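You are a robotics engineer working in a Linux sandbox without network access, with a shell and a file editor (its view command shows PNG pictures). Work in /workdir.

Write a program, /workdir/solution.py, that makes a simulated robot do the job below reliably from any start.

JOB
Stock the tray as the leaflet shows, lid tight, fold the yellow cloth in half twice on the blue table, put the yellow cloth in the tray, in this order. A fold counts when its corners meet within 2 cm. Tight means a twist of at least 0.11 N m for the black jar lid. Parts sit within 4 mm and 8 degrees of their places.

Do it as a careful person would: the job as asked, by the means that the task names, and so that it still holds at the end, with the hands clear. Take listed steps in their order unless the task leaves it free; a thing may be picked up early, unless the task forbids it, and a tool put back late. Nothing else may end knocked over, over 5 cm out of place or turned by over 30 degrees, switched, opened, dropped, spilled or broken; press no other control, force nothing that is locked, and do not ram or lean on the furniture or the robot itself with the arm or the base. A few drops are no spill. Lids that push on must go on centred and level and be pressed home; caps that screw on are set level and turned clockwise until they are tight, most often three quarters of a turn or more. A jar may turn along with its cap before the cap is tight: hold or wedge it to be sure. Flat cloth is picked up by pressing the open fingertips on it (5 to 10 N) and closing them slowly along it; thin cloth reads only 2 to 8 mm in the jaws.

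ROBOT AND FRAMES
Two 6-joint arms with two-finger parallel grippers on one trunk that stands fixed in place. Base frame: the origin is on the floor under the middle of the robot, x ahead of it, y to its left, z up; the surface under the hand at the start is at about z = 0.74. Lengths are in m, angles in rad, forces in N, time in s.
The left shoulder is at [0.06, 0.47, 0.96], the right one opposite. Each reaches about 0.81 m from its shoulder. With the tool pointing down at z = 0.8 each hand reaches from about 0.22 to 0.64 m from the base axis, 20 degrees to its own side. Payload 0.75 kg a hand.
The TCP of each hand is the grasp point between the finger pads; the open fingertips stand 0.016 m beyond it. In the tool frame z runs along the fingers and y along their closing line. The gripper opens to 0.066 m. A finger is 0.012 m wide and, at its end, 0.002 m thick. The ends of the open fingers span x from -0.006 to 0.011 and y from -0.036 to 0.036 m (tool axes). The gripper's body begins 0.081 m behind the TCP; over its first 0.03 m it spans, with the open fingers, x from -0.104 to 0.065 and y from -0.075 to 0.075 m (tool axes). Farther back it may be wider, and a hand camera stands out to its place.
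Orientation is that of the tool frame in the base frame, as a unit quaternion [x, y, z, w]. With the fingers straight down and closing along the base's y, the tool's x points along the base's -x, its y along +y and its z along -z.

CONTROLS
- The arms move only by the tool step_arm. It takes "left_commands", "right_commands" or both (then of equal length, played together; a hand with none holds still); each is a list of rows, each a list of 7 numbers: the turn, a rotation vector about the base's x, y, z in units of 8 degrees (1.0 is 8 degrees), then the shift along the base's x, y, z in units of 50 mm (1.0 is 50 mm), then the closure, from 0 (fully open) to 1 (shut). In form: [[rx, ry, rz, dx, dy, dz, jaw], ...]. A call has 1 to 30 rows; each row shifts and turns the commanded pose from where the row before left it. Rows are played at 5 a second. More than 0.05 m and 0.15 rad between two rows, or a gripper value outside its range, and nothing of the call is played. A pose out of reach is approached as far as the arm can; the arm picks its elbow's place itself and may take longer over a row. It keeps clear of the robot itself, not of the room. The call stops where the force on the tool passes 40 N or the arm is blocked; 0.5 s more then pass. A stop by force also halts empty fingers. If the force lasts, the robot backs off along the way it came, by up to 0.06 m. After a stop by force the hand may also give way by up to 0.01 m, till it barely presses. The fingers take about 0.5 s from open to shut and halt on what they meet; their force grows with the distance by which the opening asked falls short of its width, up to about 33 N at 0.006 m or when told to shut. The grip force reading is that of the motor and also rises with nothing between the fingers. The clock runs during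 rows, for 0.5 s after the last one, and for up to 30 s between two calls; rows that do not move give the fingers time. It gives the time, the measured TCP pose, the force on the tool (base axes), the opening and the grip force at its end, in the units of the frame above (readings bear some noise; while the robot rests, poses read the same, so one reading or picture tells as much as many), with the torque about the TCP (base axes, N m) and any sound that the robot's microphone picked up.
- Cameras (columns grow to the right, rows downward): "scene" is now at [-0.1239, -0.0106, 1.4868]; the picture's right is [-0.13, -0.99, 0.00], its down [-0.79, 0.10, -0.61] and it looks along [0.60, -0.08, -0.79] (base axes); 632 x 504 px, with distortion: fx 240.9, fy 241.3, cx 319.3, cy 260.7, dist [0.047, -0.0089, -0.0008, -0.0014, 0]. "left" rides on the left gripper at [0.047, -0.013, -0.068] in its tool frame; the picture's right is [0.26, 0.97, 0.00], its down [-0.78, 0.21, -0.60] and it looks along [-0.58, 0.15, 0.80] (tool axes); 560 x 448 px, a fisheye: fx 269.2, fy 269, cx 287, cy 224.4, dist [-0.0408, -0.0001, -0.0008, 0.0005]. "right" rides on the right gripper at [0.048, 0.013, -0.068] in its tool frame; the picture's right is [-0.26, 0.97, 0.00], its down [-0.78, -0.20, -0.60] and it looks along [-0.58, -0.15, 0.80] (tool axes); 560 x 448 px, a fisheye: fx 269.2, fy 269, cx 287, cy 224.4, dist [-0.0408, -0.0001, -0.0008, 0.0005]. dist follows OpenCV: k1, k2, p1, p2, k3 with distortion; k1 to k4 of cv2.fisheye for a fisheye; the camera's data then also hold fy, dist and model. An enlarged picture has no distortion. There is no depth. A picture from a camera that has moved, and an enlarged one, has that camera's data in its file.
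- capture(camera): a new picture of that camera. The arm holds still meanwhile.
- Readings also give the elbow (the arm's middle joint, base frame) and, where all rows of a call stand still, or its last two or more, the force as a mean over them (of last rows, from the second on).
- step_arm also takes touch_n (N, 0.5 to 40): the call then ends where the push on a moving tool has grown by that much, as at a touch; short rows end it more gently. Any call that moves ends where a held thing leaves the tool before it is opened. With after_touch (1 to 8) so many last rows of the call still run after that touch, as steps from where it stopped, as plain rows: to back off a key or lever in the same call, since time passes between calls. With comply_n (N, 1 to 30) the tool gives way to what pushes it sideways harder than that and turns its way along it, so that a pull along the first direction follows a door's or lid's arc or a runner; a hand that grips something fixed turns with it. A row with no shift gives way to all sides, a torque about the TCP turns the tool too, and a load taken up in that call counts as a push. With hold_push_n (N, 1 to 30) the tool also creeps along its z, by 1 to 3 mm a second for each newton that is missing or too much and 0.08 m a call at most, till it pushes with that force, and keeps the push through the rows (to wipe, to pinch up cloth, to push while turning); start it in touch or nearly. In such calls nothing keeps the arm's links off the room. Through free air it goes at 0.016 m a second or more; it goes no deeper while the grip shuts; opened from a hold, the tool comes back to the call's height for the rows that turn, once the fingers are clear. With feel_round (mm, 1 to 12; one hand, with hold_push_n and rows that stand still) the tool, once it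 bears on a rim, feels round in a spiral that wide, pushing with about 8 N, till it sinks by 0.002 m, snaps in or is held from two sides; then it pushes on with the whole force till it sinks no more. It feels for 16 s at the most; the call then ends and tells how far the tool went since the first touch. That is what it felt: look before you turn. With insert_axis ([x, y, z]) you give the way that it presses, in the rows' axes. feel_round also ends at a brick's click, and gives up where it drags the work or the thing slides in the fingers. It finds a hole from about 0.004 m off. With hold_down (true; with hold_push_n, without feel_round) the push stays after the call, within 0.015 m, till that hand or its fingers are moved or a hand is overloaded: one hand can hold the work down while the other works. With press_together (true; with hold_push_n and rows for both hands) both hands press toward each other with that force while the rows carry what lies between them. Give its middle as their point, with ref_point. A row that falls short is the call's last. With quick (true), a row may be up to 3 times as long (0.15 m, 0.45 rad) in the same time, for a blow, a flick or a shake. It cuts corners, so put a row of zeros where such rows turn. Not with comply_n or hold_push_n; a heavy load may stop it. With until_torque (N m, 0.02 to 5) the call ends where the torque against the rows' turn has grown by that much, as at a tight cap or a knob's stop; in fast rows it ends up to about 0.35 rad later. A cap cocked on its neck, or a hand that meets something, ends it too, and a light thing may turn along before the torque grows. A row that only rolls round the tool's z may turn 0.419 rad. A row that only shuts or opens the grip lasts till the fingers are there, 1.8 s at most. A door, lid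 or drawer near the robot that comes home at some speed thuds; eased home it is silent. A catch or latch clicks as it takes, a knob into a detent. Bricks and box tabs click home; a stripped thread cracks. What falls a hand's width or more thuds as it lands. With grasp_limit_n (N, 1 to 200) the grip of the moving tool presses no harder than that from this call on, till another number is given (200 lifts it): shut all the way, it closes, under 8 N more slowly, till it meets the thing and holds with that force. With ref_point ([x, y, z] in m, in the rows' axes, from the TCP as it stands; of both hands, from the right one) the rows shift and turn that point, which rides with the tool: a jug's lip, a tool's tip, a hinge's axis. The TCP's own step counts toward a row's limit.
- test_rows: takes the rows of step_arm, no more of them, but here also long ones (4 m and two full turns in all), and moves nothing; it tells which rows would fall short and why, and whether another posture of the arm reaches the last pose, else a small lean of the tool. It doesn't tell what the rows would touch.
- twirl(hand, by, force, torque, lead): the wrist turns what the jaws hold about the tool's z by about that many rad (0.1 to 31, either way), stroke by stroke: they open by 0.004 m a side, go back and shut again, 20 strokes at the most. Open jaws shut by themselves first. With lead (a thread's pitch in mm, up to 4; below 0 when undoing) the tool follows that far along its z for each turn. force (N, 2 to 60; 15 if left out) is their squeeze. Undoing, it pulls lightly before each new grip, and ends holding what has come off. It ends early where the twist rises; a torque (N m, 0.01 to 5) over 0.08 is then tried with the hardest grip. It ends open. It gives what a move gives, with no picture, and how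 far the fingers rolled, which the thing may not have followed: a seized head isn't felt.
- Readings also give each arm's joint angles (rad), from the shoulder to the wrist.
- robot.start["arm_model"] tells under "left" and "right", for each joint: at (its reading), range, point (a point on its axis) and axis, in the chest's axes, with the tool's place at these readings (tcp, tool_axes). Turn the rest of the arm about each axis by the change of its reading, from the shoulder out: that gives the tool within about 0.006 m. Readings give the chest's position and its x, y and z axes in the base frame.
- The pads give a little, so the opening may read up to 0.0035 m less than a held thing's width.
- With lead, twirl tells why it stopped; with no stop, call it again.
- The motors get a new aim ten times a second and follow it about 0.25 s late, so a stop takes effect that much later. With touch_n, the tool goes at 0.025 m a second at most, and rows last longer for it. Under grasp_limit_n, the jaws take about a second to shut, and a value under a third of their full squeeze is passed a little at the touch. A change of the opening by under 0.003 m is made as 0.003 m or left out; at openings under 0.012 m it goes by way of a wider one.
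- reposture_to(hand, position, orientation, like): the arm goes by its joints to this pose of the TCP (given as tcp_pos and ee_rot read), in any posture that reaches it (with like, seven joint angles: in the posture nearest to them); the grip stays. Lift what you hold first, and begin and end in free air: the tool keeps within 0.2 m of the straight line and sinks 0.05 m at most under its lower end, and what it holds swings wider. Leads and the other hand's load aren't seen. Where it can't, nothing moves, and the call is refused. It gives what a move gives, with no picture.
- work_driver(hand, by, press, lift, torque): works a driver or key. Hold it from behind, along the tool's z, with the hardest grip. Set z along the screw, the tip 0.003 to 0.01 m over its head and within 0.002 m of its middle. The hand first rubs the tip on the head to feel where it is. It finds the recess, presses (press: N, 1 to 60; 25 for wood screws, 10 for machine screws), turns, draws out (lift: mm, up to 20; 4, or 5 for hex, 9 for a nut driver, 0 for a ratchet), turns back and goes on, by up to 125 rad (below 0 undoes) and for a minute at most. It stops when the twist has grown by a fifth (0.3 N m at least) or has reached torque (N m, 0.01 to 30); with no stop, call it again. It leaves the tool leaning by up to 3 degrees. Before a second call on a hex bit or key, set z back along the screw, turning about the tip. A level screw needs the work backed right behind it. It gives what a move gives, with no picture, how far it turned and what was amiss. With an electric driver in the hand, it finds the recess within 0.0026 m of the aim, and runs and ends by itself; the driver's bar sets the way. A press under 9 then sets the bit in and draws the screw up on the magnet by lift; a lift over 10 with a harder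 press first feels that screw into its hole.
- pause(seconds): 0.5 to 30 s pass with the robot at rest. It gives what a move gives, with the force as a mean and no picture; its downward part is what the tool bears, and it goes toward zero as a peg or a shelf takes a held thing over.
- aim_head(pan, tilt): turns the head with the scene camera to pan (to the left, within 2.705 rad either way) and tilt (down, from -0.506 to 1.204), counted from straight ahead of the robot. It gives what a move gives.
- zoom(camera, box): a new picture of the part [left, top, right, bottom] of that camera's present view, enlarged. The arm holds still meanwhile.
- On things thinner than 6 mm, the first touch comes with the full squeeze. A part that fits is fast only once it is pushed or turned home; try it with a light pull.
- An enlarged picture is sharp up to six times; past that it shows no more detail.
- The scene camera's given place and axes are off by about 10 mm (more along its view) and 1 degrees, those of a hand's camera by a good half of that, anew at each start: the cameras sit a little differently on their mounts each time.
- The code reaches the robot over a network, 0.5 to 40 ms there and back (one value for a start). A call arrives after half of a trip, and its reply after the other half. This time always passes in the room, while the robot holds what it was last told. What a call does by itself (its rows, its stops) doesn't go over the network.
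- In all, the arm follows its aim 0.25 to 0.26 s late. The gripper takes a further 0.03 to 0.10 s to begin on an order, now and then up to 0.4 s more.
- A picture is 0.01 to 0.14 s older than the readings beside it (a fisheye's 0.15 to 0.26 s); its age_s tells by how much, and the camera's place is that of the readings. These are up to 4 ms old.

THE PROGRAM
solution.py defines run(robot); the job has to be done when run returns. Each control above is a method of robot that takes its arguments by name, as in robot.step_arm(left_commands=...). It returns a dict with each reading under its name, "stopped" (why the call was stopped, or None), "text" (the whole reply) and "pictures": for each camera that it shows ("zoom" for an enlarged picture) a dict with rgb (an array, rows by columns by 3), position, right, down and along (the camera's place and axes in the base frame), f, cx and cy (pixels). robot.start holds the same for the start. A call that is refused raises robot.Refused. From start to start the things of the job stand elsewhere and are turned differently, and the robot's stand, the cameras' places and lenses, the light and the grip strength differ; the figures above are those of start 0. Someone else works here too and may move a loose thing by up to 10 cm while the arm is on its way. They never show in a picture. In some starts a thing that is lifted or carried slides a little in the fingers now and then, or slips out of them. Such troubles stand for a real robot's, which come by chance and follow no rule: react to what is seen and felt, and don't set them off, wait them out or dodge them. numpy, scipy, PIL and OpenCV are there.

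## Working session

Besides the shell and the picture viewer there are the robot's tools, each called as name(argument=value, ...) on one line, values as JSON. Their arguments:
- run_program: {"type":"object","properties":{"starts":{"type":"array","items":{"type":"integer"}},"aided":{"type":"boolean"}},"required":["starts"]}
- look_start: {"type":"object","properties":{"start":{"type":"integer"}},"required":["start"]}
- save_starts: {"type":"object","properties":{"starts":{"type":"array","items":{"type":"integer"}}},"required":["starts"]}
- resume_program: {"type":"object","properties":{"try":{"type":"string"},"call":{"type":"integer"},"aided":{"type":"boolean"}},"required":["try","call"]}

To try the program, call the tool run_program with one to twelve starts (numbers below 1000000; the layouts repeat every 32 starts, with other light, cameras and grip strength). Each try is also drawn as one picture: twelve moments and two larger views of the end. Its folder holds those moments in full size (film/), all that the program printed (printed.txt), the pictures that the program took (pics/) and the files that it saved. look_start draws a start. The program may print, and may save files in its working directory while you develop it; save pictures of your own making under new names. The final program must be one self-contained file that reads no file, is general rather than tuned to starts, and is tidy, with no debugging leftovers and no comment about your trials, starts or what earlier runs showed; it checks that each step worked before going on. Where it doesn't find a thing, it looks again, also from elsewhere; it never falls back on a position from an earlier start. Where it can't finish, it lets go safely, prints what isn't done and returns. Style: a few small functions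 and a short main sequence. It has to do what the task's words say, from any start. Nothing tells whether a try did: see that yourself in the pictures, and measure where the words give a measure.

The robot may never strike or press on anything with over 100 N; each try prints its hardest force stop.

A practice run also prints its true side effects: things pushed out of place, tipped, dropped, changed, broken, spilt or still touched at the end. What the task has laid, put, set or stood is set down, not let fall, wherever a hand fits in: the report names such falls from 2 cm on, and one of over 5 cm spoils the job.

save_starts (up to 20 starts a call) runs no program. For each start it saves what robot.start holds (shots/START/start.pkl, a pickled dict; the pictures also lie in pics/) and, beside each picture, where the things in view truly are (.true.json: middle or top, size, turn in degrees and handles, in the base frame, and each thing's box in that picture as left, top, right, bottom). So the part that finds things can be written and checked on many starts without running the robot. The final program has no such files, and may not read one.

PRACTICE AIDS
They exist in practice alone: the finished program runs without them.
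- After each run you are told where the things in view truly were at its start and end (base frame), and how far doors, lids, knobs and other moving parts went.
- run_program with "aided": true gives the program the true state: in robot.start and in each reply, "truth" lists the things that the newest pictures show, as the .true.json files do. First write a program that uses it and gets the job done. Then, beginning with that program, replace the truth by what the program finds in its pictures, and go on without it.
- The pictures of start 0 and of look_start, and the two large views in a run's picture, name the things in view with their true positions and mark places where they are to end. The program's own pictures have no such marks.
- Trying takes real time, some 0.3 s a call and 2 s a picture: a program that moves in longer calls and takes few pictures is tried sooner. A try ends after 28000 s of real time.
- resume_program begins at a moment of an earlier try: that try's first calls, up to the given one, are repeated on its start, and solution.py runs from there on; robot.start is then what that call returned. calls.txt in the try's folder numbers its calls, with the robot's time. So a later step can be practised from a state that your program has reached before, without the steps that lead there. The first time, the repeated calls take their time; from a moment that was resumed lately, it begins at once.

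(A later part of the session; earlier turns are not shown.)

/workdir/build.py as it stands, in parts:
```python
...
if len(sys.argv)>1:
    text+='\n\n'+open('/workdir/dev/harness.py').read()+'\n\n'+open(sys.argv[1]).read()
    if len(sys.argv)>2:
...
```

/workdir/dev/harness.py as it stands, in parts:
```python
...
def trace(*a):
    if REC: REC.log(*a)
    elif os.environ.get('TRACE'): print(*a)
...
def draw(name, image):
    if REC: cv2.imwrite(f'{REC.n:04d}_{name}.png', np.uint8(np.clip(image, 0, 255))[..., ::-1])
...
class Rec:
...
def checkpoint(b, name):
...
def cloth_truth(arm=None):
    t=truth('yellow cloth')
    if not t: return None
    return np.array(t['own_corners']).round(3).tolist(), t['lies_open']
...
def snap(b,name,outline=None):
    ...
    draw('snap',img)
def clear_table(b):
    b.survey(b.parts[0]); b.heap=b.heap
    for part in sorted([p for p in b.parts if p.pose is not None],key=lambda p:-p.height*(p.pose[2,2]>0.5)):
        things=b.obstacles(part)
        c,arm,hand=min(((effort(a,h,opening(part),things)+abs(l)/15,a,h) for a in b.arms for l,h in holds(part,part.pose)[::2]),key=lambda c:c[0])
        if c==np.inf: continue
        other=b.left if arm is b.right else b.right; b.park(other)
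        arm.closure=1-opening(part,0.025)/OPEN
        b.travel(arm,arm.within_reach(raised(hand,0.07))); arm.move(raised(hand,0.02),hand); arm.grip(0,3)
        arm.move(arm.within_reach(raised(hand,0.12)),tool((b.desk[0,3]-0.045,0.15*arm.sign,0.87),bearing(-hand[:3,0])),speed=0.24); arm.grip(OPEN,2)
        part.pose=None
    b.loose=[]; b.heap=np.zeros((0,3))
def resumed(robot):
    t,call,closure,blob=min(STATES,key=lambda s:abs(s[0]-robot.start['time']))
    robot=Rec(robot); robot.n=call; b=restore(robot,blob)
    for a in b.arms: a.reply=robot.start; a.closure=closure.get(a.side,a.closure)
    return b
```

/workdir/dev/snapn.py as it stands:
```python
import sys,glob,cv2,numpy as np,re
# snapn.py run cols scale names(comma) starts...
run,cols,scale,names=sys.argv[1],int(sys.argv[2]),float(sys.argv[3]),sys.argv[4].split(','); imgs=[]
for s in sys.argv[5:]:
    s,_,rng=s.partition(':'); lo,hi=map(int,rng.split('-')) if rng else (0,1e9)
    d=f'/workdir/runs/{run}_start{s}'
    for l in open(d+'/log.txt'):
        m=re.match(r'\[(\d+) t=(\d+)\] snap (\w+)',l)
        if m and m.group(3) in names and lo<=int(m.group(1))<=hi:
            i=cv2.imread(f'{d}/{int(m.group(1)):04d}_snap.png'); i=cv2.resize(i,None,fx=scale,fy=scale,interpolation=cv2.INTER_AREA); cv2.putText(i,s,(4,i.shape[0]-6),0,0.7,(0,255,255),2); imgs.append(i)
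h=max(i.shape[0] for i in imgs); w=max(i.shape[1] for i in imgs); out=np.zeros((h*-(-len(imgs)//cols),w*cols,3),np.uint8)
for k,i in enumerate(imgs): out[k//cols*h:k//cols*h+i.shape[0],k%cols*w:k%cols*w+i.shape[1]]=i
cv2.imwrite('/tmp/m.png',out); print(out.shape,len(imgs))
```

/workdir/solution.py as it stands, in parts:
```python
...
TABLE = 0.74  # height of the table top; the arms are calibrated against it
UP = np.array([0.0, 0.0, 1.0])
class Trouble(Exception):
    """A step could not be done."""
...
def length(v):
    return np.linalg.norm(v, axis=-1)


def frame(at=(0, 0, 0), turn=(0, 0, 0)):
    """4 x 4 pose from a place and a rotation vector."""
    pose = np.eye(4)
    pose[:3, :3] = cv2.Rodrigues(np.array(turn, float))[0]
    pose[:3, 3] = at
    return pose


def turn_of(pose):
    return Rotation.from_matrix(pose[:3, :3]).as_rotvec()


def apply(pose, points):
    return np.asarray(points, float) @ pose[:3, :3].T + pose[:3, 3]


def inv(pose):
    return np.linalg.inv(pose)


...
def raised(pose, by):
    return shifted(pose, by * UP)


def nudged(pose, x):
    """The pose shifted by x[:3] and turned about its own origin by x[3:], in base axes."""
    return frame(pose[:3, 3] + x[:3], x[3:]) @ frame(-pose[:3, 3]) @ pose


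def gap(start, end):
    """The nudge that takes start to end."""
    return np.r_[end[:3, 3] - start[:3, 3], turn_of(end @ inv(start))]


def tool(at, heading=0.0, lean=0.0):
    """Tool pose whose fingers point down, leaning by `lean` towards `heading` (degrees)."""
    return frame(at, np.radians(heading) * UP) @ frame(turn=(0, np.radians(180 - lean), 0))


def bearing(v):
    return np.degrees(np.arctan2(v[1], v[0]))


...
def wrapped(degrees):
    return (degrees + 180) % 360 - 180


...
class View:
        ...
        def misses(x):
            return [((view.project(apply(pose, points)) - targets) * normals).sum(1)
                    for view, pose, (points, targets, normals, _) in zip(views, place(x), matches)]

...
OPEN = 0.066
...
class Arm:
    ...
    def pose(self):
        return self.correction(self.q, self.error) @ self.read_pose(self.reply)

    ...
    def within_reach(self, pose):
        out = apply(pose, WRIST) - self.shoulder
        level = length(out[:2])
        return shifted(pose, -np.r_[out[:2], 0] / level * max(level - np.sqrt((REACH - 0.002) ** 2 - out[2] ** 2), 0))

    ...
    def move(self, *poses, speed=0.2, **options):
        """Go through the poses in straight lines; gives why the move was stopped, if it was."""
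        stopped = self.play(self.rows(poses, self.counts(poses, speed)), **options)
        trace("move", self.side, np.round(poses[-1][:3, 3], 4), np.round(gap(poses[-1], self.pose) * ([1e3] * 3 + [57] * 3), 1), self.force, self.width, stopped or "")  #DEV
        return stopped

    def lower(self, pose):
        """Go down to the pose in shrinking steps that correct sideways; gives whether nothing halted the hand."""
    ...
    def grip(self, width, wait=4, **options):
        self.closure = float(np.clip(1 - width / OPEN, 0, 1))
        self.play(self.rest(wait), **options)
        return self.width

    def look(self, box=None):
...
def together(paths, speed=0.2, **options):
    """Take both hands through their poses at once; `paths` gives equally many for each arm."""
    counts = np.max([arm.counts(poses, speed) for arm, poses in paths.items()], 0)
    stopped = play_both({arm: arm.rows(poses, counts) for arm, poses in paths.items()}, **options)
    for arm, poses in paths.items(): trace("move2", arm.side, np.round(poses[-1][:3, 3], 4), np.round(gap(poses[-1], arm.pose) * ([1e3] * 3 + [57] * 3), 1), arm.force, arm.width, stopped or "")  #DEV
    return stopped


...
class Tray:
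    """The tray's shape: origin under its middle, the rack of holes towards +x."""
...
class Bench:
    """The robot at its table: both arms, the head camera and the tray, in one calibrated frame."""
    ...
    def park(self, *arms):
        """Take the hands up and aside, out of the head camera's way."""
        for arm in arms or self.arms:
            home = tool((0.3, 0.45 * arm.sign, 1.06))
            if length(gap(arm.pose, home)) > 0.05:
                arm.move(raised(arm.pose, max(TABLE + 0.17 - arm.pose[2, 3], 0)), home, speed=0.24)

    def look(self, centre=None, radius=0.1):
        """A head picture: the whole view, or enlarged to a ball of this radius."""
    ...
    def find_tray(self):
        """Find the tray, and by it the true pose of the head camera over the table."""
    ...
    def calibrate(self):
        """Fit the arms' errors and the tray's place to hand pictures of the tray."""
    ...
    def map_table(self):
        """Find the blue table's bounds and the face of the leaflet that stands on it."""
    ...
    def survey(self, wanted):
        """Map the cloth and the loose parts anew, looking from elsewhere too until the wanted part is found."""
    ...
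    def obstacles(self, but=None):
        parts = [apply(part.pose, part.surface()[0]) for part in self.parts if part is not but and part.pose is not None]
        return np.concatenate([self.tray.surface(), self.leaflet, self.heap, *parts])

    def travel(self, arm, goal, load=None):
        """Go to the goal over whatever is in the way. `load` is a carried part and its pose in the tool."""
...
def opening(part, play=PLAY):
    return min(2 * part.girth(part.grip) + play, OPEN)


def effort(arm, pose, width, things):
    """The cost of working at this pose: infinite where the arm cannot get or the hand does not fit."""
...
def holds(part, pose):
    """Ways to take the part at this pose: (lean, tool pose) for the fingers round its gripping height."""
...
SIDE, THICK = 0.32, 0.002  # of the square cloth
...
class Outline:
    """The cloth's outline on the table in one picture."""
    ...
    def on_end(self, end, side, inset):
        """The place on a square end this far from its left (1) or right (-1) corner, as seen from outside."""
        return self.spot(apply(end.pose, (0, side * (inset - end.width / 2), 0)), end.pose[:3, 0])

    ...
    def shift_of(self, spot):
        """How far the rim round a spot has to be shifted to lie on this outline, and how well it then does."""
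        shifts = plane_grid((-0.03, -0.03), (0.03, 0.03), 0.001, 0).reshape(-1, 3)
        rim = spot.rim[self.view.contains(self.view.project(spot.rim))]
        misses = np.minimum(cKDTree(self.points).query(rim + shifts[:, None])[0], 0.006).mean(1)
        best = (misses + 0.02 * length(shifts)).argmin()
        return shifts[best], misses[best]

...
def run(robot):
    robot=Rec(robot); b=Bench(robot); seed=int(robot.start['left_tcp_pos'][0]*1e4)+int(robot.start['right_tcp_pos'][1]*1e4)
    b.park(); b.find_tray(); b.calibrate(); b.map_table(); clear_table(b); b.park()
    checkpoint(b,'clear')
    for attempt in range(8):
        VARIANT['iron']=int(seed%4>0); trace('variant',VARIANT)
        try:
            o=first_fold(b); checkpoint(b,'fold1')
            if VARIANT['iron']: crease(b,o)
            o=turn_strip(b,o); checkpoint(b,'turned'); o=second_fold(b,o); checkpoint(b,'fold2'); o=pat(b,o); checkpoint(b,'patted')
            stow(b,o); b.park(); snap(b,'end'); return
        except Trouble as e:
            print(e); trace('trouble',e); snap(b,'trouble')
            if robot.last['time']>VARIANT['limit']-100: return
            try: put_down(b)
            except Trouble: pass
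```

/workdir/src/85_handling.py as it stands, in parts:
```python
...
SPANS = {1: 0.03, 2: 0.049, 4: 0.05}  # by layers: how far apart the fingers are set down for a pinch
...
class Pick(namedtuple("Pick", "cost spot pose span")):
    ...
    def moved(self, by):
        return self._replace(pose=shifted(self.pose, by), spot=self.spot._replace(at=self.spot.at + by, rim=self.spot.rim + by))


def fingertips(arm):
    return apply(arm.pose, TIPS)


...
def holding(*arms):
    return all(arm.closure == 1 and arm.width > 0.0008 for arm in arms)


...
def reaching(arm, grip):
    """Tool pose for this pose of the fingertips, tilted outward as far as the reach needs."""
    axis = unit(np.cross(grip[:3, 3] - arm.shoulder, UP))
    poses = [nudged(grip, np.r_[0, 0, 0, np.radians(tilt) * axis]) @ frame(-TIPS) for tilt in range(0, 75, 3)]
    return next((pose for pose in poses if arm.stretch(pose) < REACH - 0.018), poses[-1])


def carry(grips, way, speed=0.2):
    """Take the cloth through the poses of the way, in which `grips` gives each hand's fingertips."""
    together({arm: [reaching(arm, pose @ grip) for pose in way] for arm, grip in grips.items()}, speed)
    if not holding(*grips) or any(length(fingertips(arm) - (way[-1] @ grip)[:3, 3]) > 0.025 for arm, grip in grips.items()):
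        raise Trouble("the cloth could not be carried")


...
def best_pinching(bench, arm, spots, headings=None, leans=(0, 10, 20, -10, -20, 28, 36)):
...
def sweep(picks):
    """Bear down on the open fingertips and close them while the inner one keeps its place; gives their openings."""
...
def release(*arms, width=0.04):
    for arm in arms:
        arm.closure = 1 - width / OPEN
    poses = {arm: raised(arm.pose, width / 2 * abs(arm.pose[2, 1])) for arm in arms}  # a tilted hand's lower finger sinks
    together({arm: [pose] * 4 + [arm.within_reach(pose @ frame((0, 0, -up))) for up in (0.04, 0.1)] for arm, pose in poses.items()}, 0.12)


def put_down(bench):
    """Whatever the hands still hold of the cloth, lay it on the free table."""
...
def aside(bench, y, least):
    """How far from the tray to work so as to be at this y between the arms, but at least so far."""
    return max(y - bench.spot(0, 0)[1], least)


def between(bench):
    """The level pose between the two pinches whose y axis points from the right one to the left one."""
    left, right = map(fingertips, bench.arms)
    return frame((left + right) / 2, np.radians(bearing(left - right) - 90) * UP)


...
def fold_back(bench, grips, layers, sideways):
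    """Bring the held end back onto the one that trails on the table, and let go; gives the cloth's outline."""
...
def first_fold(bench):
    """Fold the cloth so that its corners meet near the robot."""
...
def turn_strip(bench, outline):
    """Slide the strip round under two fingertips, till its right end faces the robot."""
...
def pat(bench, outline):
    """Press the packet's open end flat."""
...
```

```bash
cd /workdir && python3 dev/shear.py 032 | cut -c1-150 | grep -v "patted\|fold1"
```

```text
032_start0 198 {'limit': 420, 'iron': 1}
   turned    near top-bot [ 12. -11.   5.]  far top-bot [ 3.  3. 12.]  near-far [-304.  -13.   -4.] 2D  3D  []
   gathered  near top-bot [  0. -10.  22.]  far top-bot [ 2.  2. 11.]  near-far [-258.  -23.   10.] 2D  3D  ['0.0025', '0.0027']
   lifted    near top-bot [ 2. -9. 22.]  far top-bot [ 2.  2. 11.]  near-far [-227.  -24.   70.] 2D  3D  ['0.0026', '0.0027']
   lay       near top-bot [ 1. -9. 22.]  far top-bot [12. 32. -6.]  near-far [224.   0. 114.] 2D  3D  ['0.0026', '0.0027']
   fold2     near top-bot [-10. -11.   7.]  far top-bot [12. 32. -7.]  near-far [-13.   2.   0.] 2D 34 3D 35 []
   end       near top-bot [-6. -2.  1.]  far top-bot [34. -8. -7.]  near-far [ 3. 16.  1.] 2D 35 3D 36 []
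032_start1 185 {'limit': 420, 'iron': 0}
   turned    near top-bot [ 9. -7.  7.]  far top-bot [-1.  6.  5.]  near-far [-310.  -16.   -6.] 2D  3D  []
   gathered  near top-bot [  1. -17.  22.]  far top-bot [-2.  6.  5.]  near-far [-268.  -24.    8.] 2D  3D  ['0.0029', '0.0038']
   lifted    near top-bot [  3. -17.  22.]  far top-bot [-2.  6.  5.]  near-far [-234.  -22.   66.] 2D  3D  ['0.0029', '0.0035']
   lay       near top-bot [  2. -17.  23.]  far top-bot [15. 27. -1.]  near-far [224.  -4. 121.] 2D  3D  ['0.0029', '0.0035']
   fold2     near top-bot [-12. -13.  11.]  far top-bot [13. 29.  0.]  near-far [-12.   6.   6.] 2D 32 3D 32 []
   trouble   near top-bot [-9. -6.  3.]  far top-bot [31. -3.  0.]  near-far [ 1. 12.  2.] 2D 31 3D 31 []
032_start2 235 {'limit': 420, 'iron': 1}
   turned    near top-bot [ 5.  1. 15.]  far top-bot [11.  2.  5.]  near-far [-306.   -8.   -2.] 2D  3D  []
   gathered  near top-bot [1. 0. 2.]  far top-bot [11.  2.  5.]  near-far [-240.  -21.    4.] 2D  3D  ['0.0078', '0.0031']
   lifted    near top-bot [1. 1. 2.]  far top-bot [11.  2.  5.]  near-far [-203.  -26.   66.] 2D  3D  ['0.0074', '0.0031']
   lay       near top-bot [ 67. 104.  82.]  far top-bot [ 54. 130.   0.]  near-far [194. -22.  76.] 2D  3D  ['0.0074', '0.0031']
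   trouble   near top-bot [ 67. 104.  82.]  far top-bot [ 54. 130.   0.]  near-far [194. -22.  76.] 2D  3D  ['0.0074', '0.0031']
032_start3 254 {'limit': 420, 'iron': 1}
   turned    near top-bot [ -7. -19.   4.]  far top-bot [-12.   6.   8.]  near-far [-306.  -20.   -2.] 2D  3D  []
   gathered  near top-bot [ 2. 19.  1.]  far top-bot [-10.   5.   8.]  near-far [-226.  -22.   12.] 2D  3D  ['0.0082', '0.0032']
   lifted    near top-bot [ 9. 19.  0.]  far top-bot [-10.   5.   8.]  near-far [-190.  -30.   70.] 2D  3D  ['0.0081', '0.0031']
   lay       near top-bot [ 39. 182.  74.]  far top-bot [31. 76. -1.]  near-far [227. -39.  78.] 2D  3D  ['0.0082', '0.0031']
   trouble   near top-bot [ 39. 182.  74.]  far top-bot [31. 76. -1.]  near-far [227. -39.  78.] 2D  3D  ['0.0082', '0.0031']
032_start4 212 {'limit': 420, 'iron': 1}
   turned    near top-bot [0. 0. 1.]  far top-bot [-6. -9.  2.]  near-far [-307.   -4.    2.] 2D  3D  []
   gathered  near top-bot [ 3. -2.  6.]  far top-bot [ -5. -10.   2.]  near-far [-255.  -18.    8.] 2D  3D  ['0.0034', '0.0037']
   lifted    near top-bot [ 7. -2. 48.]  far top-bot [ -6. -10.   2.]  near-far [-220.  -33.   59.] 2D  3D  ['0.003', '0.0037']
   lay       near top-bot [-8.  0. 38.]  far top-bot [22.  6. -5.]  near-far [148. -56.  82.] 2D  3D  ['0.0028', '0.0036']
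   fold2     near top-bot [2. 4. 6.]  far top-bot [22.  7.  5.]  near-far [-26.  10.   4.] 2D 38 3D 38 []
   end       near top-bot [0. 0. 5.]  far top-bot [  7. -14.   4.]  near-far [16. 40.  6.] 2D 49 3D 49 []
032_start5 230 {'limit': 420, 'iron': 0}
   turned    near top-bot [ 8. -1.  2.]  far top-bot [ 4. -5. 10.]  near-far [-313.   -2.   -1.] 2D  3D  []
   gathered  near top-bot [ -2. -10.   5.]  far top-bot [-4.  5.  8.]  near-far [-246.  -16.   -2.] 2D  3D  ['0.0051', '0.0027']
   lifted    near top-bot [-9. -5.  5.]  far top-bot [-4.  5.  8.]  near-far [-212.  -34.   28.] 2D  3D  ['0.0051', '0.0027']
   trouble   near top-bot [-10.  -7.   6.]  far top-bot [-10.   5.   7.]  near-far [-212.  -30.   66.] 2D  3D  ['0.0051', '0.0027']
032_start11 185 {'limit': 420, 'iron': 0}
   turned    near top-bot [13.  1. 13.]  far top-bot [-3.  2.  8.]  near-far [-307.  -14.    2.] 2D  3D  []
   gathered  near top-bot [ 0.  2. 10.]  far top-bot [-3.  1.  8.]  near-far [-234.  -26.   15.] 2D  3D  ['0.0048', '0.0024']
   lifted    near top-bot [ 1.  2. 11.]  far top-bot [-3.  2.  8.]  near-far [-203.  -29.   74.] 2D  3D  ['0.0048', '0.0024']
   lay       near top-bot [ 0.  3. 10.]  far top-bot [17. 26. -5.]  near-far [198. -68. 116.] 2D  3D  ['0.0036', '0.0024']
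   fold2     near top-bot [0. 6. 7.]  far top-bot [12. 28. -3.]  near-far [14.  9. 12.] 2D 33 3D 36 []
   end       near top-bot [ 3. -1.  6.]  far top-bot [30. -6. -4.]  near-far [ 10. -16.   7.] 2D 34 3D 35 []
032_start13 270 {'limit': 420, 'iron': 1}
   turned    near top-bot [ 1.  2. 11.]  far top-bot [-14.  -4.  12.]  near-far [-306.    3.   -0.] 2D  3D  []
   gathered  near top-bot [0. 3. 2.]  far top-bot [-13.  -4.  13.]  near-far [-242.   -8.   10.] 2D  3D  ['0.0032', '0.0073']
   lifted    near top-bot [0. 1. 2.]  far top-bot [-13.  -4.  13.]  near-far [-208.  -12.   68.] 2D  3D  ['0.0032', '0.0073']
   lay       near top-bot [0. 1. 1.]  far top-bot [ 2.  3. -4.]  near-far [210. -37. 118.] 2D  3D  ['0.0032', '0.0073']
   fold2     near top-bot [-3.  1. -1.]  far top-bot [ 2.  4. -1.]  near-far [-8. -2. 11.] 2D 12 3D 16 []
   end       near top-bot [ 4. -5.  0.]  far top-bot [ 2.  0. -2.]  near-far [-3.  6.  9.] 2D 11 3D 15 []
032_start14 203 {'limit': 420, 'iron': 1}
   turned    near top-bot [19.  8.  9.]  far top-bot [ -6. -10.  16.]  near-far [-304.  -25.   -4.] 2D  3D  []
   gathered  near top-bot [ 2.  5. 10.]  far top-bot [-11.  -9.  16.]  near-far [-254.  -26.    6.] 2D  3D  ['0.0023', '0.0062']
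   lifted    near top-bot [4. 4. 9.]  far top-bot [-11.  -9.  17.]  near-far [-220.  -30.   70.] 2D  3D  ['0.0023', '0.0059']
   lay       near top-bot [2. 6. 8.]  far top-bot [ 9. 15. -1.]  near-far [238.  -6. 114.] 2D  3D  ['0.0023', '0.0059']
   fold2     near top-bot [3. 6. 9.]  far top-bot [10. 15. -2.]  near-far [ 4.  4. 14.] 2D 18 3D 25 []
   end       near top-bot [ 4. -5.  8.]  far top-bot [14. -3. -3.]  near-far [ 10. -21.  10.] 2D 31 3D 34 []
032_start18 219 {'limit': 420, 'iron': 0}
   turned    near top-bot [ 7.  3. 14.]  far top-bot [10. -2. -9.]  near-far [-310.   -6.   -2.] 2D  3D  []
   gathered  near top-bot [12.  7. 23.]  far top-bot [10. -2. -9.]  near-far [-268.  -20.    8.] 2D  3D  ['0.0031', '0.0026']
   lifted    near top-bot [13.  6. 23.]  far top-bot [ 9. -2. -9.]  near-far [-236.  -15.   66.] 2D  3D  ['0.0031', '0.0024']
   lay       near top-bot [11.  8. 23.]  far top-bot [-3. 15.  0.]  near-far [229.   4. 114.] 2D  3D  ['0.0031', '0.0024']
   fold2     near top-bot [-3.  2. 24.]  far top-bot [-1. 15.  2.]  near-far [-2.  4. 22.] 2D 15 3D 38 []
   end       near top-bot [-1.  1. 20.]  far top-bot [ 8.  0. -1.]  near-far [ 2. -8. 16.] 2D 11 3D 27 []
032_start19 195 {'limit': 420, 'iron': 0}
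   turned    near top-bot [ 2.  3. 13.]  far top-bot [ 0. -1.  9.]  near-far [-308.  -28.    2.] 2D  3D  []
   gathered  near top-bot [36. -4. 50.]  far top-bot [-1. -2.  9.]  near-far [-240.  -39.   20.] 2D  3D  ['0.0039', '0.002']
   lifted    near top-bot [ 9. 12. 87.]  far top-bot [-4. -3.  9.]  near-far [-198.  -62.   47.] 2D  3D  ['0.0039', '0.002']
   trouble   near top-bot [-10.  10.  89.]  far top-bot [-8. -3.  9.]  near-far [-185.  -64.   70.] 2D  3D  ['0.0039', '0.002']
```

```bash
cd /workdir && grep -h -B4 -A1 "40 N\|force" runs/032_start8/log.txt | cut -c1-260 | head -30; echo; grep -h -B3 "sweep.*row" runs/032_start13/log.txt runs/032_start19/log.txt | cut -c1-300 | head -24; grep -h "snap patted" runs/032_start*/log.txt | wc -l; python3 dev/shear.py 032 | grep "start\|fold2\|patted\|end " | cut -c1-130
```

```text
[104 t=143] sweep right 0.0157 moved [6.5 2.7 2.4] off [ 0.3  0.6 -0.3] [-14.4 -23.6   7.1] 
[105 t=144] move2 right [0.3597 0.057  0.7667] [ 4.2  6.6 23.5  1.2 -0.9 -0.1] [-19.  -32.1   8. ] 0.002 
[107 t=145] pinch right [0.347 0.051 0.742] -173 [ 0.04  0.   -1.  ] width 0.002 0 tips [0.3653 0.0622 0.7743] truth ([[0.485, 0.108, 0.741], [0.602, 0.287, 0.759], [0.526, 0.194, 0.742], [0.381, -0.026, 0.752]], 0.45)
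[107 t=145] apart 0.329 48
[108 t=146] move2 left [0.267  0.3187 1.046 ] [ 340.9  -36.5 -260.3    0.2   -3.1  -47.9] [ 0.9 -0.6  3.2] 0.0025 stopped in row 3 (right hand): the force on the tool passed its limit at 40 N (the readings are from after the stop); the commanded pose is now th
[108 t=146] move2 right [ 0.263  -0.0101  1.046 ] [  94.7   55.9 -286.3   -0.     1.   -47.4] [ -7.8 -14.7   4.1] 0.002 stopped in row 3 (right hand): the force on the tool passed its limit at 40 N (the readings are from after the stop); the commanded pose is 
[108 t=146] trouble the cloth could not be carried

[208 t=318] move right [0.2934 0.0193 0.7701] [ 1.2  1.4  3.1  0.4 -0.2 -0.2] [ 0.8 -0.1  3.1] 0.049 
[209 t=319] move right [0.2934 0.0193 0.7687] [-0.1 -0.7 -1.8 -0.1  0.1 -0.1] [-3.6 -6.2  3.4] 0.049 
[210 t=320] move right [0.2934 0.0193 0.7641] [ 0.  -1.1  0.1 -0.1 -0.1  0.1] [-2.  -3.4  3.8] 0.049 
[212 t=322] sweep left 0.0417 moved [-3.9 -0.7 -0.3] off [-0.4 -1.9 -1.9] [-1.8  1.2  3.5] stopped in row 1 (right hand): the force on the tool passed its limit at 40 N (the readings are from after the stop); the commanded pose is now the measured one
[212 t=322] sweep right 0.0406 moved [-1.8  1.2  0. ] off [ 0.3 -1.  -0.5] [1.3 3.  0.5] stopped in row 1 (right hand): the force on the tool passed its limit at 40 N (the readings are from after the stop); the commanded pose is now the measured one
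7
032_start0 198 {'limit': 420, 'iron': 1}
   fold2     near top-bot [-10. -11.   7.]  far top-bot [12. 32. -7.]  near-far [-13.   2.   0.] 2D 34 3D 35 []
   patted    near top-bot [ 0. -2.  2.]  far top-bot [ 9. 35. -6.]  near-far [-20.   2.  -1.] 2D 36 3D 37 []
   end       near top-bot [-6. -2.  1.]  far top-bot [34. -8. -7.]  near-far [ 3. 16.  1.] 2D 35 3D 36 []
032_start1 185 {'limit': 420, 'iron': 0}
   fold2     near top-bot [-12. -13.  11.]  far top-bot [13. 29.  0.]  near-far [-12.   6.   6.] 2D 32 3D 32 []
   patted    near top-bot [ -3. -11.   0.]  far top-bot [16. 28.  0.]  near-far [-16.   6.   0.] 2D 32 3D 32 []
032_start2 235 {'limit': 420, 'iron': 1}
032_start3 254 {'limit': 420, 'iron': 1}
032_start4 212 {'limit': 420, 'iron': 1}
   fold2     near top-bot [2. 4. 6.]  far top-bot [22.  7.  5.]  near-far [-26.  10.   4.] 2D 38 3D 38 []
   patted    near top-bot [4. 5. 1.]  far top-bot [22.  8.  5.]  near-far [-30.  12.   2.] 2D 43 3D 43 []
   end       near top-bot [0. 0. 5.]  far top-bot [  7. -14.   4.]  near-far [16. 40.  6.] 2D 49 3D 49 []
032_start5 230 {'limit': 420, 'iron': 0}
032_start11 185 {'limit': 420, 'iron': 0}
   fold2     near top-bot [0. 6. 7.]  far top-bot [12. 28. -3.]  near-far [14.  9. 12.] 2D 33 3D 36 []
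   patted    near top-bot [-2.  5.  5.]  far top-bot [12. 27. -1.]  near-far [14. 11.  6.] 2D 33 3D 34 []
   end       near top-bot [ 3. -1.  6.]  far top-bot [30. -6. -4.]  near-far [ 10. -16.   7.] 2D 34 3D 35 []
032_start13 270 {'limit': 420, 'iron': 1}
   fold2     near top-bot [-3.  1. -1.]  far top-bot [ 2.  4. -1.]  near-far [-8. -2. 11.] 2D 12 3D 16 []
   patted    near top-bot [3. 7. 1.]  far top-bot [ 3.  3. -1.]  near-far [-14.   0.   3.] 2D 18 3D 18 []
   end       near top-bot [ 4. -5.  0.]  far top-bot [ 2.  0. -2.]  near-far [-3.  6.  9.] 2D 11 3D 15 []
032_start14 203 {'limit': 420, 'iron': 1}
   fold2     near top-bot [3. 6. 9.]  far top-bot [10. 15. -2.]  near-far [ 4.  4. 14.] 2D 18 3D 25 []
   patted    near top-bot [3. 7. 7.]  far top-bot [ 8. 15. -1.]  near-far [4. 5. 9.] 2D 18 3D 22 []
   end       near top-bot [ 4. -5.  8.]  far top-bot [14. -3. -3.]  near-far [ 10. -21.  10.] 2D 31 3D 34 []
032_start18 219 {'limit': 420, 'iron': 0}
   fold2     near top-bot [-3.  2. 24.]  far top-bot [-1. 15.  2.]  near-far [-2.  4. 22.] 2D 15 3D 38 []
   patted    near top-bot [-18.   5.  13.]  far top-bot [-2. 10.  0.]  near-far [-1.  4.  6.] 2D 19 3D 23 []
   end       near top-bot [-1.  1. 20.]  far top-bot [ 8.  0. -1.]  near-far [ 2. -8. 16.] 2D 11 3D 27 []
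032_start19 195 {'limit': 420, 'iron': 0}
```

```bash
cd /workdir && python3 dev/snapn.py 032 3 0.8 lifted,lay,held 0:198-300 11:185-300 && ls runs/032_start0/ | head -50 | tr '\n' ' '
```

```text
(806, 1518, 3) 6
0075_clear.state 0076_snap.png 0093_snap.png 0112_snap.png 0131_snap.png 0158_snap.png 0160_snap.png 0165_fold1.state 0165_snap.png 0180_snap.png 0198_snap.png 0198_turned.state 0221_snap.png 0223_snap.png 0227_snap.png 0229_snap.png 0234_fold2.state 0234_snap.png 0251_patted.state 0251_snap.png 0269_snap.png calls.txt film film.png log.pkl log.txt p0000_left.png p0000_right.png p0000_scene.png p0004_scene.png p0005_zoom.png p0008_left.png p0011_left.png p0014_left.png p0017_left.png p0020_left.png p0023_left.png p0027_right.png p0030_right.png p0033_right.png p0036_right.png p0040_right.png p0043_right.png p0045_scene.png p0046_zoom.png p0047_zoom.png p0048_zoom.png p0076_zoom.png p0077_zoom.png p0080_left.png 
```

View /tmp/m.png

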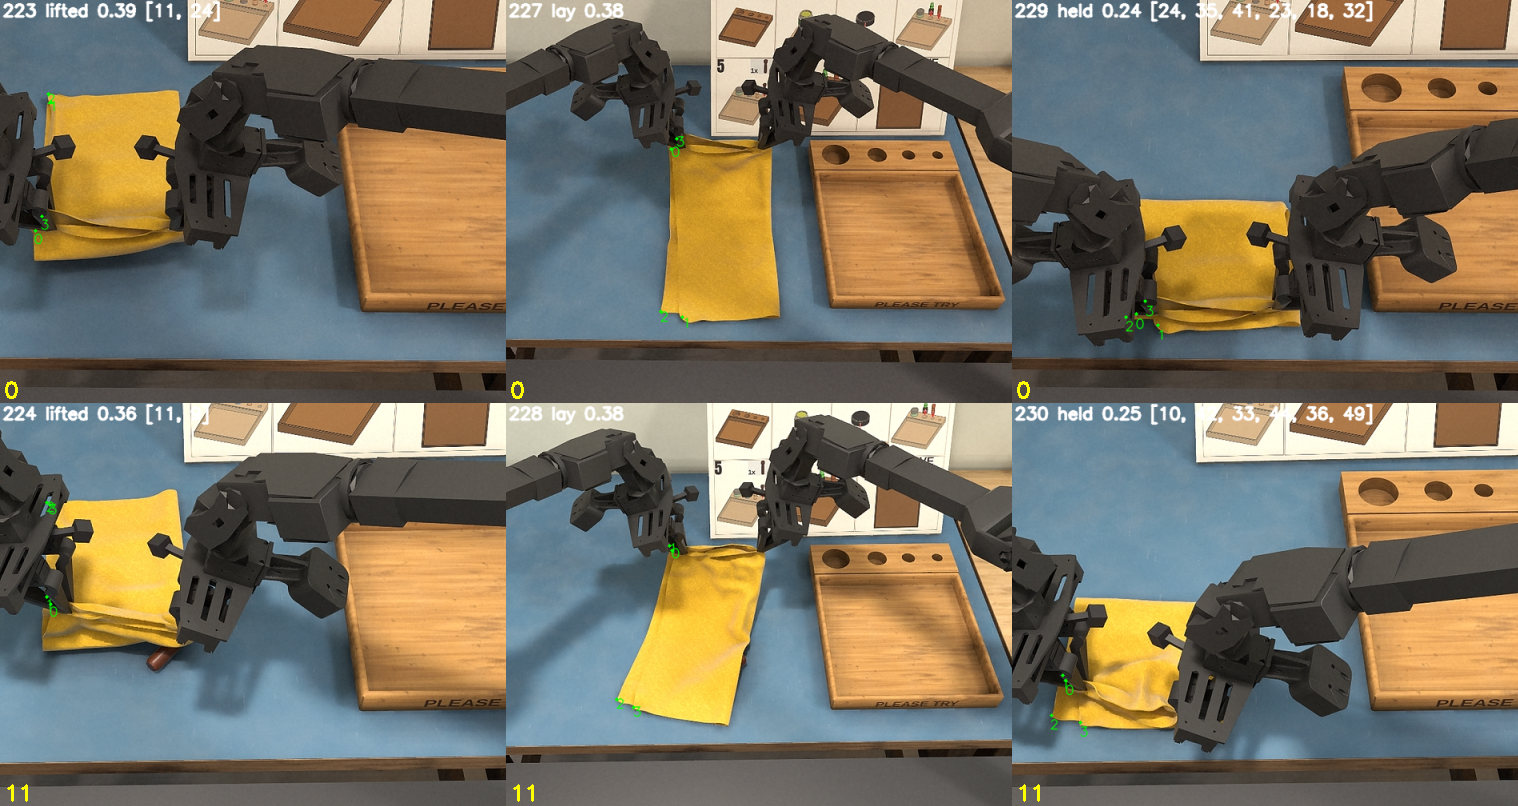

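```bash
cd /workdir && cp src/85_handling.py dev/old85g.txt && python3 - <<'E'
s=open('dev/harness.py').read()
a=s.index('def clear_table(b):'); z=s.index('def resumed(')
s=s[:a]+'''def clear_table(b):
    NAMES=dict(zip('jar lid spray roll-on stick'.split(),('white tester jar','black jar lid','tester spray','orange roll-on','massage stick')))
    for again in range(3):
        try: b.survey(b.loose[0])
        except Trouble: pass
        missed=[]
        for part in sorted([p for p in b.loose if p.pose is not None],key=lambda p:-p.height*(p.pose[2,2]>0.5)):
            things=b.obstacles(part)
            c,arm,hand=min(((effort(a,h,opening(part),things)+abs(l)/15,a,h) for a in b.arms for l,h in holds(part,part.pose)[::2]),key=lambda c:c[0])
            if c==np.inf: missed.append(part); continue
            other=b.left if arm is b.right else b.right; b.park(other)
            arm.closure=1-opening(part,0.025)/OPEN
            b.travel(arm,arm.within_reach(raised(hand,0.07))); arm.move(raised(hand,0.02),hand)
            if arm.grip(0,3)<0.006: missed.append(part); arm.move(arm.within_reach(raised(hand,0.12))); continue
            arm.move(arm.within_reach(raised(hand,0.12)),tool((b.desk[0,3]-0.045,0.15*arm.sign,0.87),bearing(-hand[:3,0])),speed=0.24)
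            if arm.width<0.006: missed.append(part)
            arm.grip(OPEN,2)
            part.pose=None
        for p in missed: p.pose=None
        b.loose=missed
        if not missed: break
    b.loose=[]; b.heap=np.zeros((0,3))
'''+s[z:]
open('dev/harness.py','w').write(s)

s=open('src/85_handling.py').read()
s=s.replace('''    together({arm: [reaching(arm, pose @ grip) for pose in way] for arm, grip in grips.items()}, speed)
    if not holding(*grips) or any(length(fingertips(arm) - (way[-1] @ grip)[:3, 3]) > 0.025 for arm, grip in grips.items()):
        raise Trouble("the cloth could not be carried")
''','''    def misses(pose):
        return max(length(fingertips(arm) - (pose @ grip)[:3, 3]) for arm, grip in grips.items())

    for _ in range(3):  # near the end of its reach, an arm's own friction can stop a move
        stopped = together({arm: [reaching(arm, pose @ grip) for pose in way] for arm, grip in grips.items()}, speed)
        if not stopped or not holding(*grips):
            break
        way = way[np.argmin([misses(pose) for pose in way]):]
    if not holding(*grips) or misses(way[-1]) > 0.025:
        raise Trouble("the cloth could not be carried")
''')
open('src/85_handling.py','w').write(s)
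E
grep -n "name" src/50_parts.py | head -20
cat > exp/cloth5.py <<'E'
VARIANT={'limit':400}
def pinch1(bench, arm, pick):
    if pick.cost==np.inf: raise Trouble('no pick')
    arm.closure = 1 - pick.span / OPEN
    bench.travel(arm, arm.within_reach(pick.pose @ frame((0, 0, -0.09))))
    radius = length(pick.spot.rim - pick.spot.at).max() + 0.06
    shift, miss = Outline(bench, arm.look(), pick.spot.at, radius, pick.spot.layers).shift_of(pick.spot)
    trace("spot", arm.side, pick.spot.at, np.round(shift * 1000), round(miss * 1000, 1))
    pick = pick.moved(shift)
    arm.move(raised(pick.pose, 0.03))
    arm.lower(raised(pick.pose, 0.004 + 0.001 * pick.spot.layers))
    sweep({arm:pick}); arm.look()
    trace("pinch", arm.side, pick.spot.at, round(bearing(pick.spot.out)), np.round(pick.pose[:3, 2], 2), "width", arm.width, 0, "tips", fingertips(arm), "truth", cloth_truth(arm))
    if not holding(arm): raise Trouble('missed')
def lay2(bench,grips,y,drop,kind):
    e,tilt,path,slack=kind
    g={bench.left:frame((0.7*e/2,-slack,e/2))@grips[bench.left],bench.right:frame((-0.7*e/2,slack,-e/2))@grips[bench.right]}
    g[bench.left]=nudged(g[bench.left],np.r_[0,0,0,0,np.radians(tilt),0])
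    stage=frame(bench.spot(0,y),turn_of(bench.desk))
    if path=='edge': p=(0.07, drop + 0.05), (-0.03, drop + 0.03), (-0.03, drop - 0.05), (0.1, drop - 0.09), (drop - 0.025, 0.11)
    if path=='shallow': p=(0.07, drop + 0.05), (-0.02, drop + 0.03), (-0.02, drop - 0.015), (0.07, drop - 0.04), (drop - 0.025, 0.11)
    if path=='deep': p=(0.07, drop + 0.05), (-0.03, drop + 0.03), (-0.03, drop - 0.14), (0.1, 0.11), (drop - 0.025, 0.11)
    start, way = between(bench), [stage @ frame((x, 0, z)) for x, z in p]
    start[2, 3] = max(start[2, 3] + 0.1, TABLE + 0.14)
    carry(g, [nudged(start, part * gap(start, way[0])) for part in np.linspace(0, 1, 5)] + way[1:2])
    v=bench.look(apply(stage,(-0.02,0,0.13)),0.2); trace('hang',kind,cloth_truth(),[fingertips(a).round(4) for a in bench.arms]); draw('hang',v.rgb)
    carry(g, way[2:4], 0.12)
    g[bench.left]=nudged(g[bench.left],np.r_[0,0,0,0,-np.radians(tilt),0])
    carry(g, way[4:], 0.12)
    v=bench.look(apply(stage,(0.15,0,0.03)),0.2); trace('laid',kind,cloth_truth(),[fingertips(a).round(4) for a in bench.arms],[a.width for a in bench.arms]); draw('laid',v.rgb)
def second_fold(bench, outline, rng):
    end, insets, stances = outline.end(-bench.desk[:3, 0], 0.25), (0.019, 0.012), ((90, -15), (-90, -15))
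    trace("strip", round(outline.share, 3), round(end.width, 3), round(end.flaw, 3), round(bearing(end.pose[:3, 0])), end.pose[:3, 3].round(4))
    for arm, inset, (heading, lean) in zip(bench.arms, insets, stances):
        SPANS[2]=VARIANT['span'] if arm is bench.left else 0.049
        pinch1(bench,arm,best_pinching(bench, arm, [outline.on_end(end, arm.sign, inset)], [bearing(end.pose[:3, 0]) + 180 + heading],(lean, lean - 6, lean - 12)))
    span = min(length((fingertips(bench.left) - fingertips(bench.right))@end.pose[:3,1:2]) + 0.004, SIDE/2-sum(insets))
    grips={arm: tool((0, arm.sign * span / 2, 0), *stance) for arm, stance in zip(bench.arms, stances)}
    snap(bench, "gathered")
    kinds=[(0,0,'edge',0),(0.02,0,'edge',0),(0.04,0,'edge',0),(0.02,35,'edge',0),(0.02,0,'deep',0),(0.02,0,'shallow',0),(0.02,0,'edge',0.008)]
    y=aside(bench, -0.01, 0.115)
    for k in rng.permutation(len(kinds)): lay2(bench,grips,y,0.285,kinds[k])
    lay2(bench,grips,y,0.285,(0.03,0,'edge',0))
    global SPRING
    SPRING=0.02
    bite=(0.049-VARIANT['span'])
    grips[bench.left]=frame((-bite,0,0))@grips[bench.left]
    outline = fold_back(bench, grips, 2, lambda end: end.width / 2 - insets[0] - 0.003 - grips[bench.left][1, 3])
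    SPRING=0.011
    snap(bench, "fold2", outline)
    return outline
def stow(bench, outline):
    arm, end = bench.right, outline.end(bench.desk[:3, 0])
    spot = outline.on_end(end, 1, end.width / 2); SPANS[4]=VARIANT['stow']
    pinch1(bench, arm, best_pinching(bench, arm, [spot], [bearing(spot.out) + 90], (12, 20, 28)))
    snap(bench,'stow1')
    well, height = bench.tray.pose @ frame((*Tray.WELL, 0)), 0.05
    (x, y, _), yaw = apply(inv(well), spot.at - SIDE / 4 * spot.out), np.radians(wrapped(bearing(spot.out) - bearing(well[:3, 0])))
    way = [frame((x - x * np.sin(a), y + x - x * np.cos(a), height), (yaw * (1 - a / 1.57) - a) * UP) for a in np.linspace(0, 1.57, 6)]
    way += [frame((0, y, z), -1.57 * UP) for y, z in ((0.03, height), (-0.005, 0.02))]
    g={arm: tool((SIDE / 4 - SPANS[4]+0.008, 0, 0), 90, 12)}
    for part in (way[:1],way[1:6],way[6:]):
        carry(g, [well @ pose for pose in part], 0.08); snap(bench,'stow2')
    release(arm, width=0.05)
def run(robot):
    robot=Rec(robot); b=Bench(robot); seed=int(robot.start['left_tcp_pos'][0]*1e4)+int(robot.start['right_tcp_pos'][1]*1e4)
    rng=np.random.default_rng(abs(seed))
    b.park(); b.find_tray(); b.calibrate(); b.map_table(); clear_table(b); b.park()
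    checkpoint(b,'clear')
    for attempt in range(8):
        VARIANT['span']=(0.034,0.049)[seed%2]; VARIANT['stow']=(0.036,0.05)[seed//2%2]; trace('variant',VARIANT)
        try:
            o=first_fold(b); checkpoint(b,'fold1')
            o=turn_strip(b,o); checkpoint(b,'turned'); o=second_fold(b,o,rng); checkpoint(b,'fold2'); o=pat(b,o); checkpoint(b,'patted')
            stow(b,o); b.park(); snap(b,'end'); return
        except Trouble as e:
            print(e); trace('trouble',e); snap(b,'trouble')
            if robot.last['time']>VARIANT['limit']-100: return
            try: put_down(b)
            except Trouble: pass
E
python3 build.py exp/cloth5.py && python3 -c "
import ast;ast.parse(open('solution.py').read())"
```

```text
6:    def __init__(self, name, grip, *outline):
7:        self.name, self.grip, self.pose = name, grip / 1000, None
107:            trace("search", self.name, len(headings), round(share, 2), None if pose is None else pose[:3, 3])  #DEV
```

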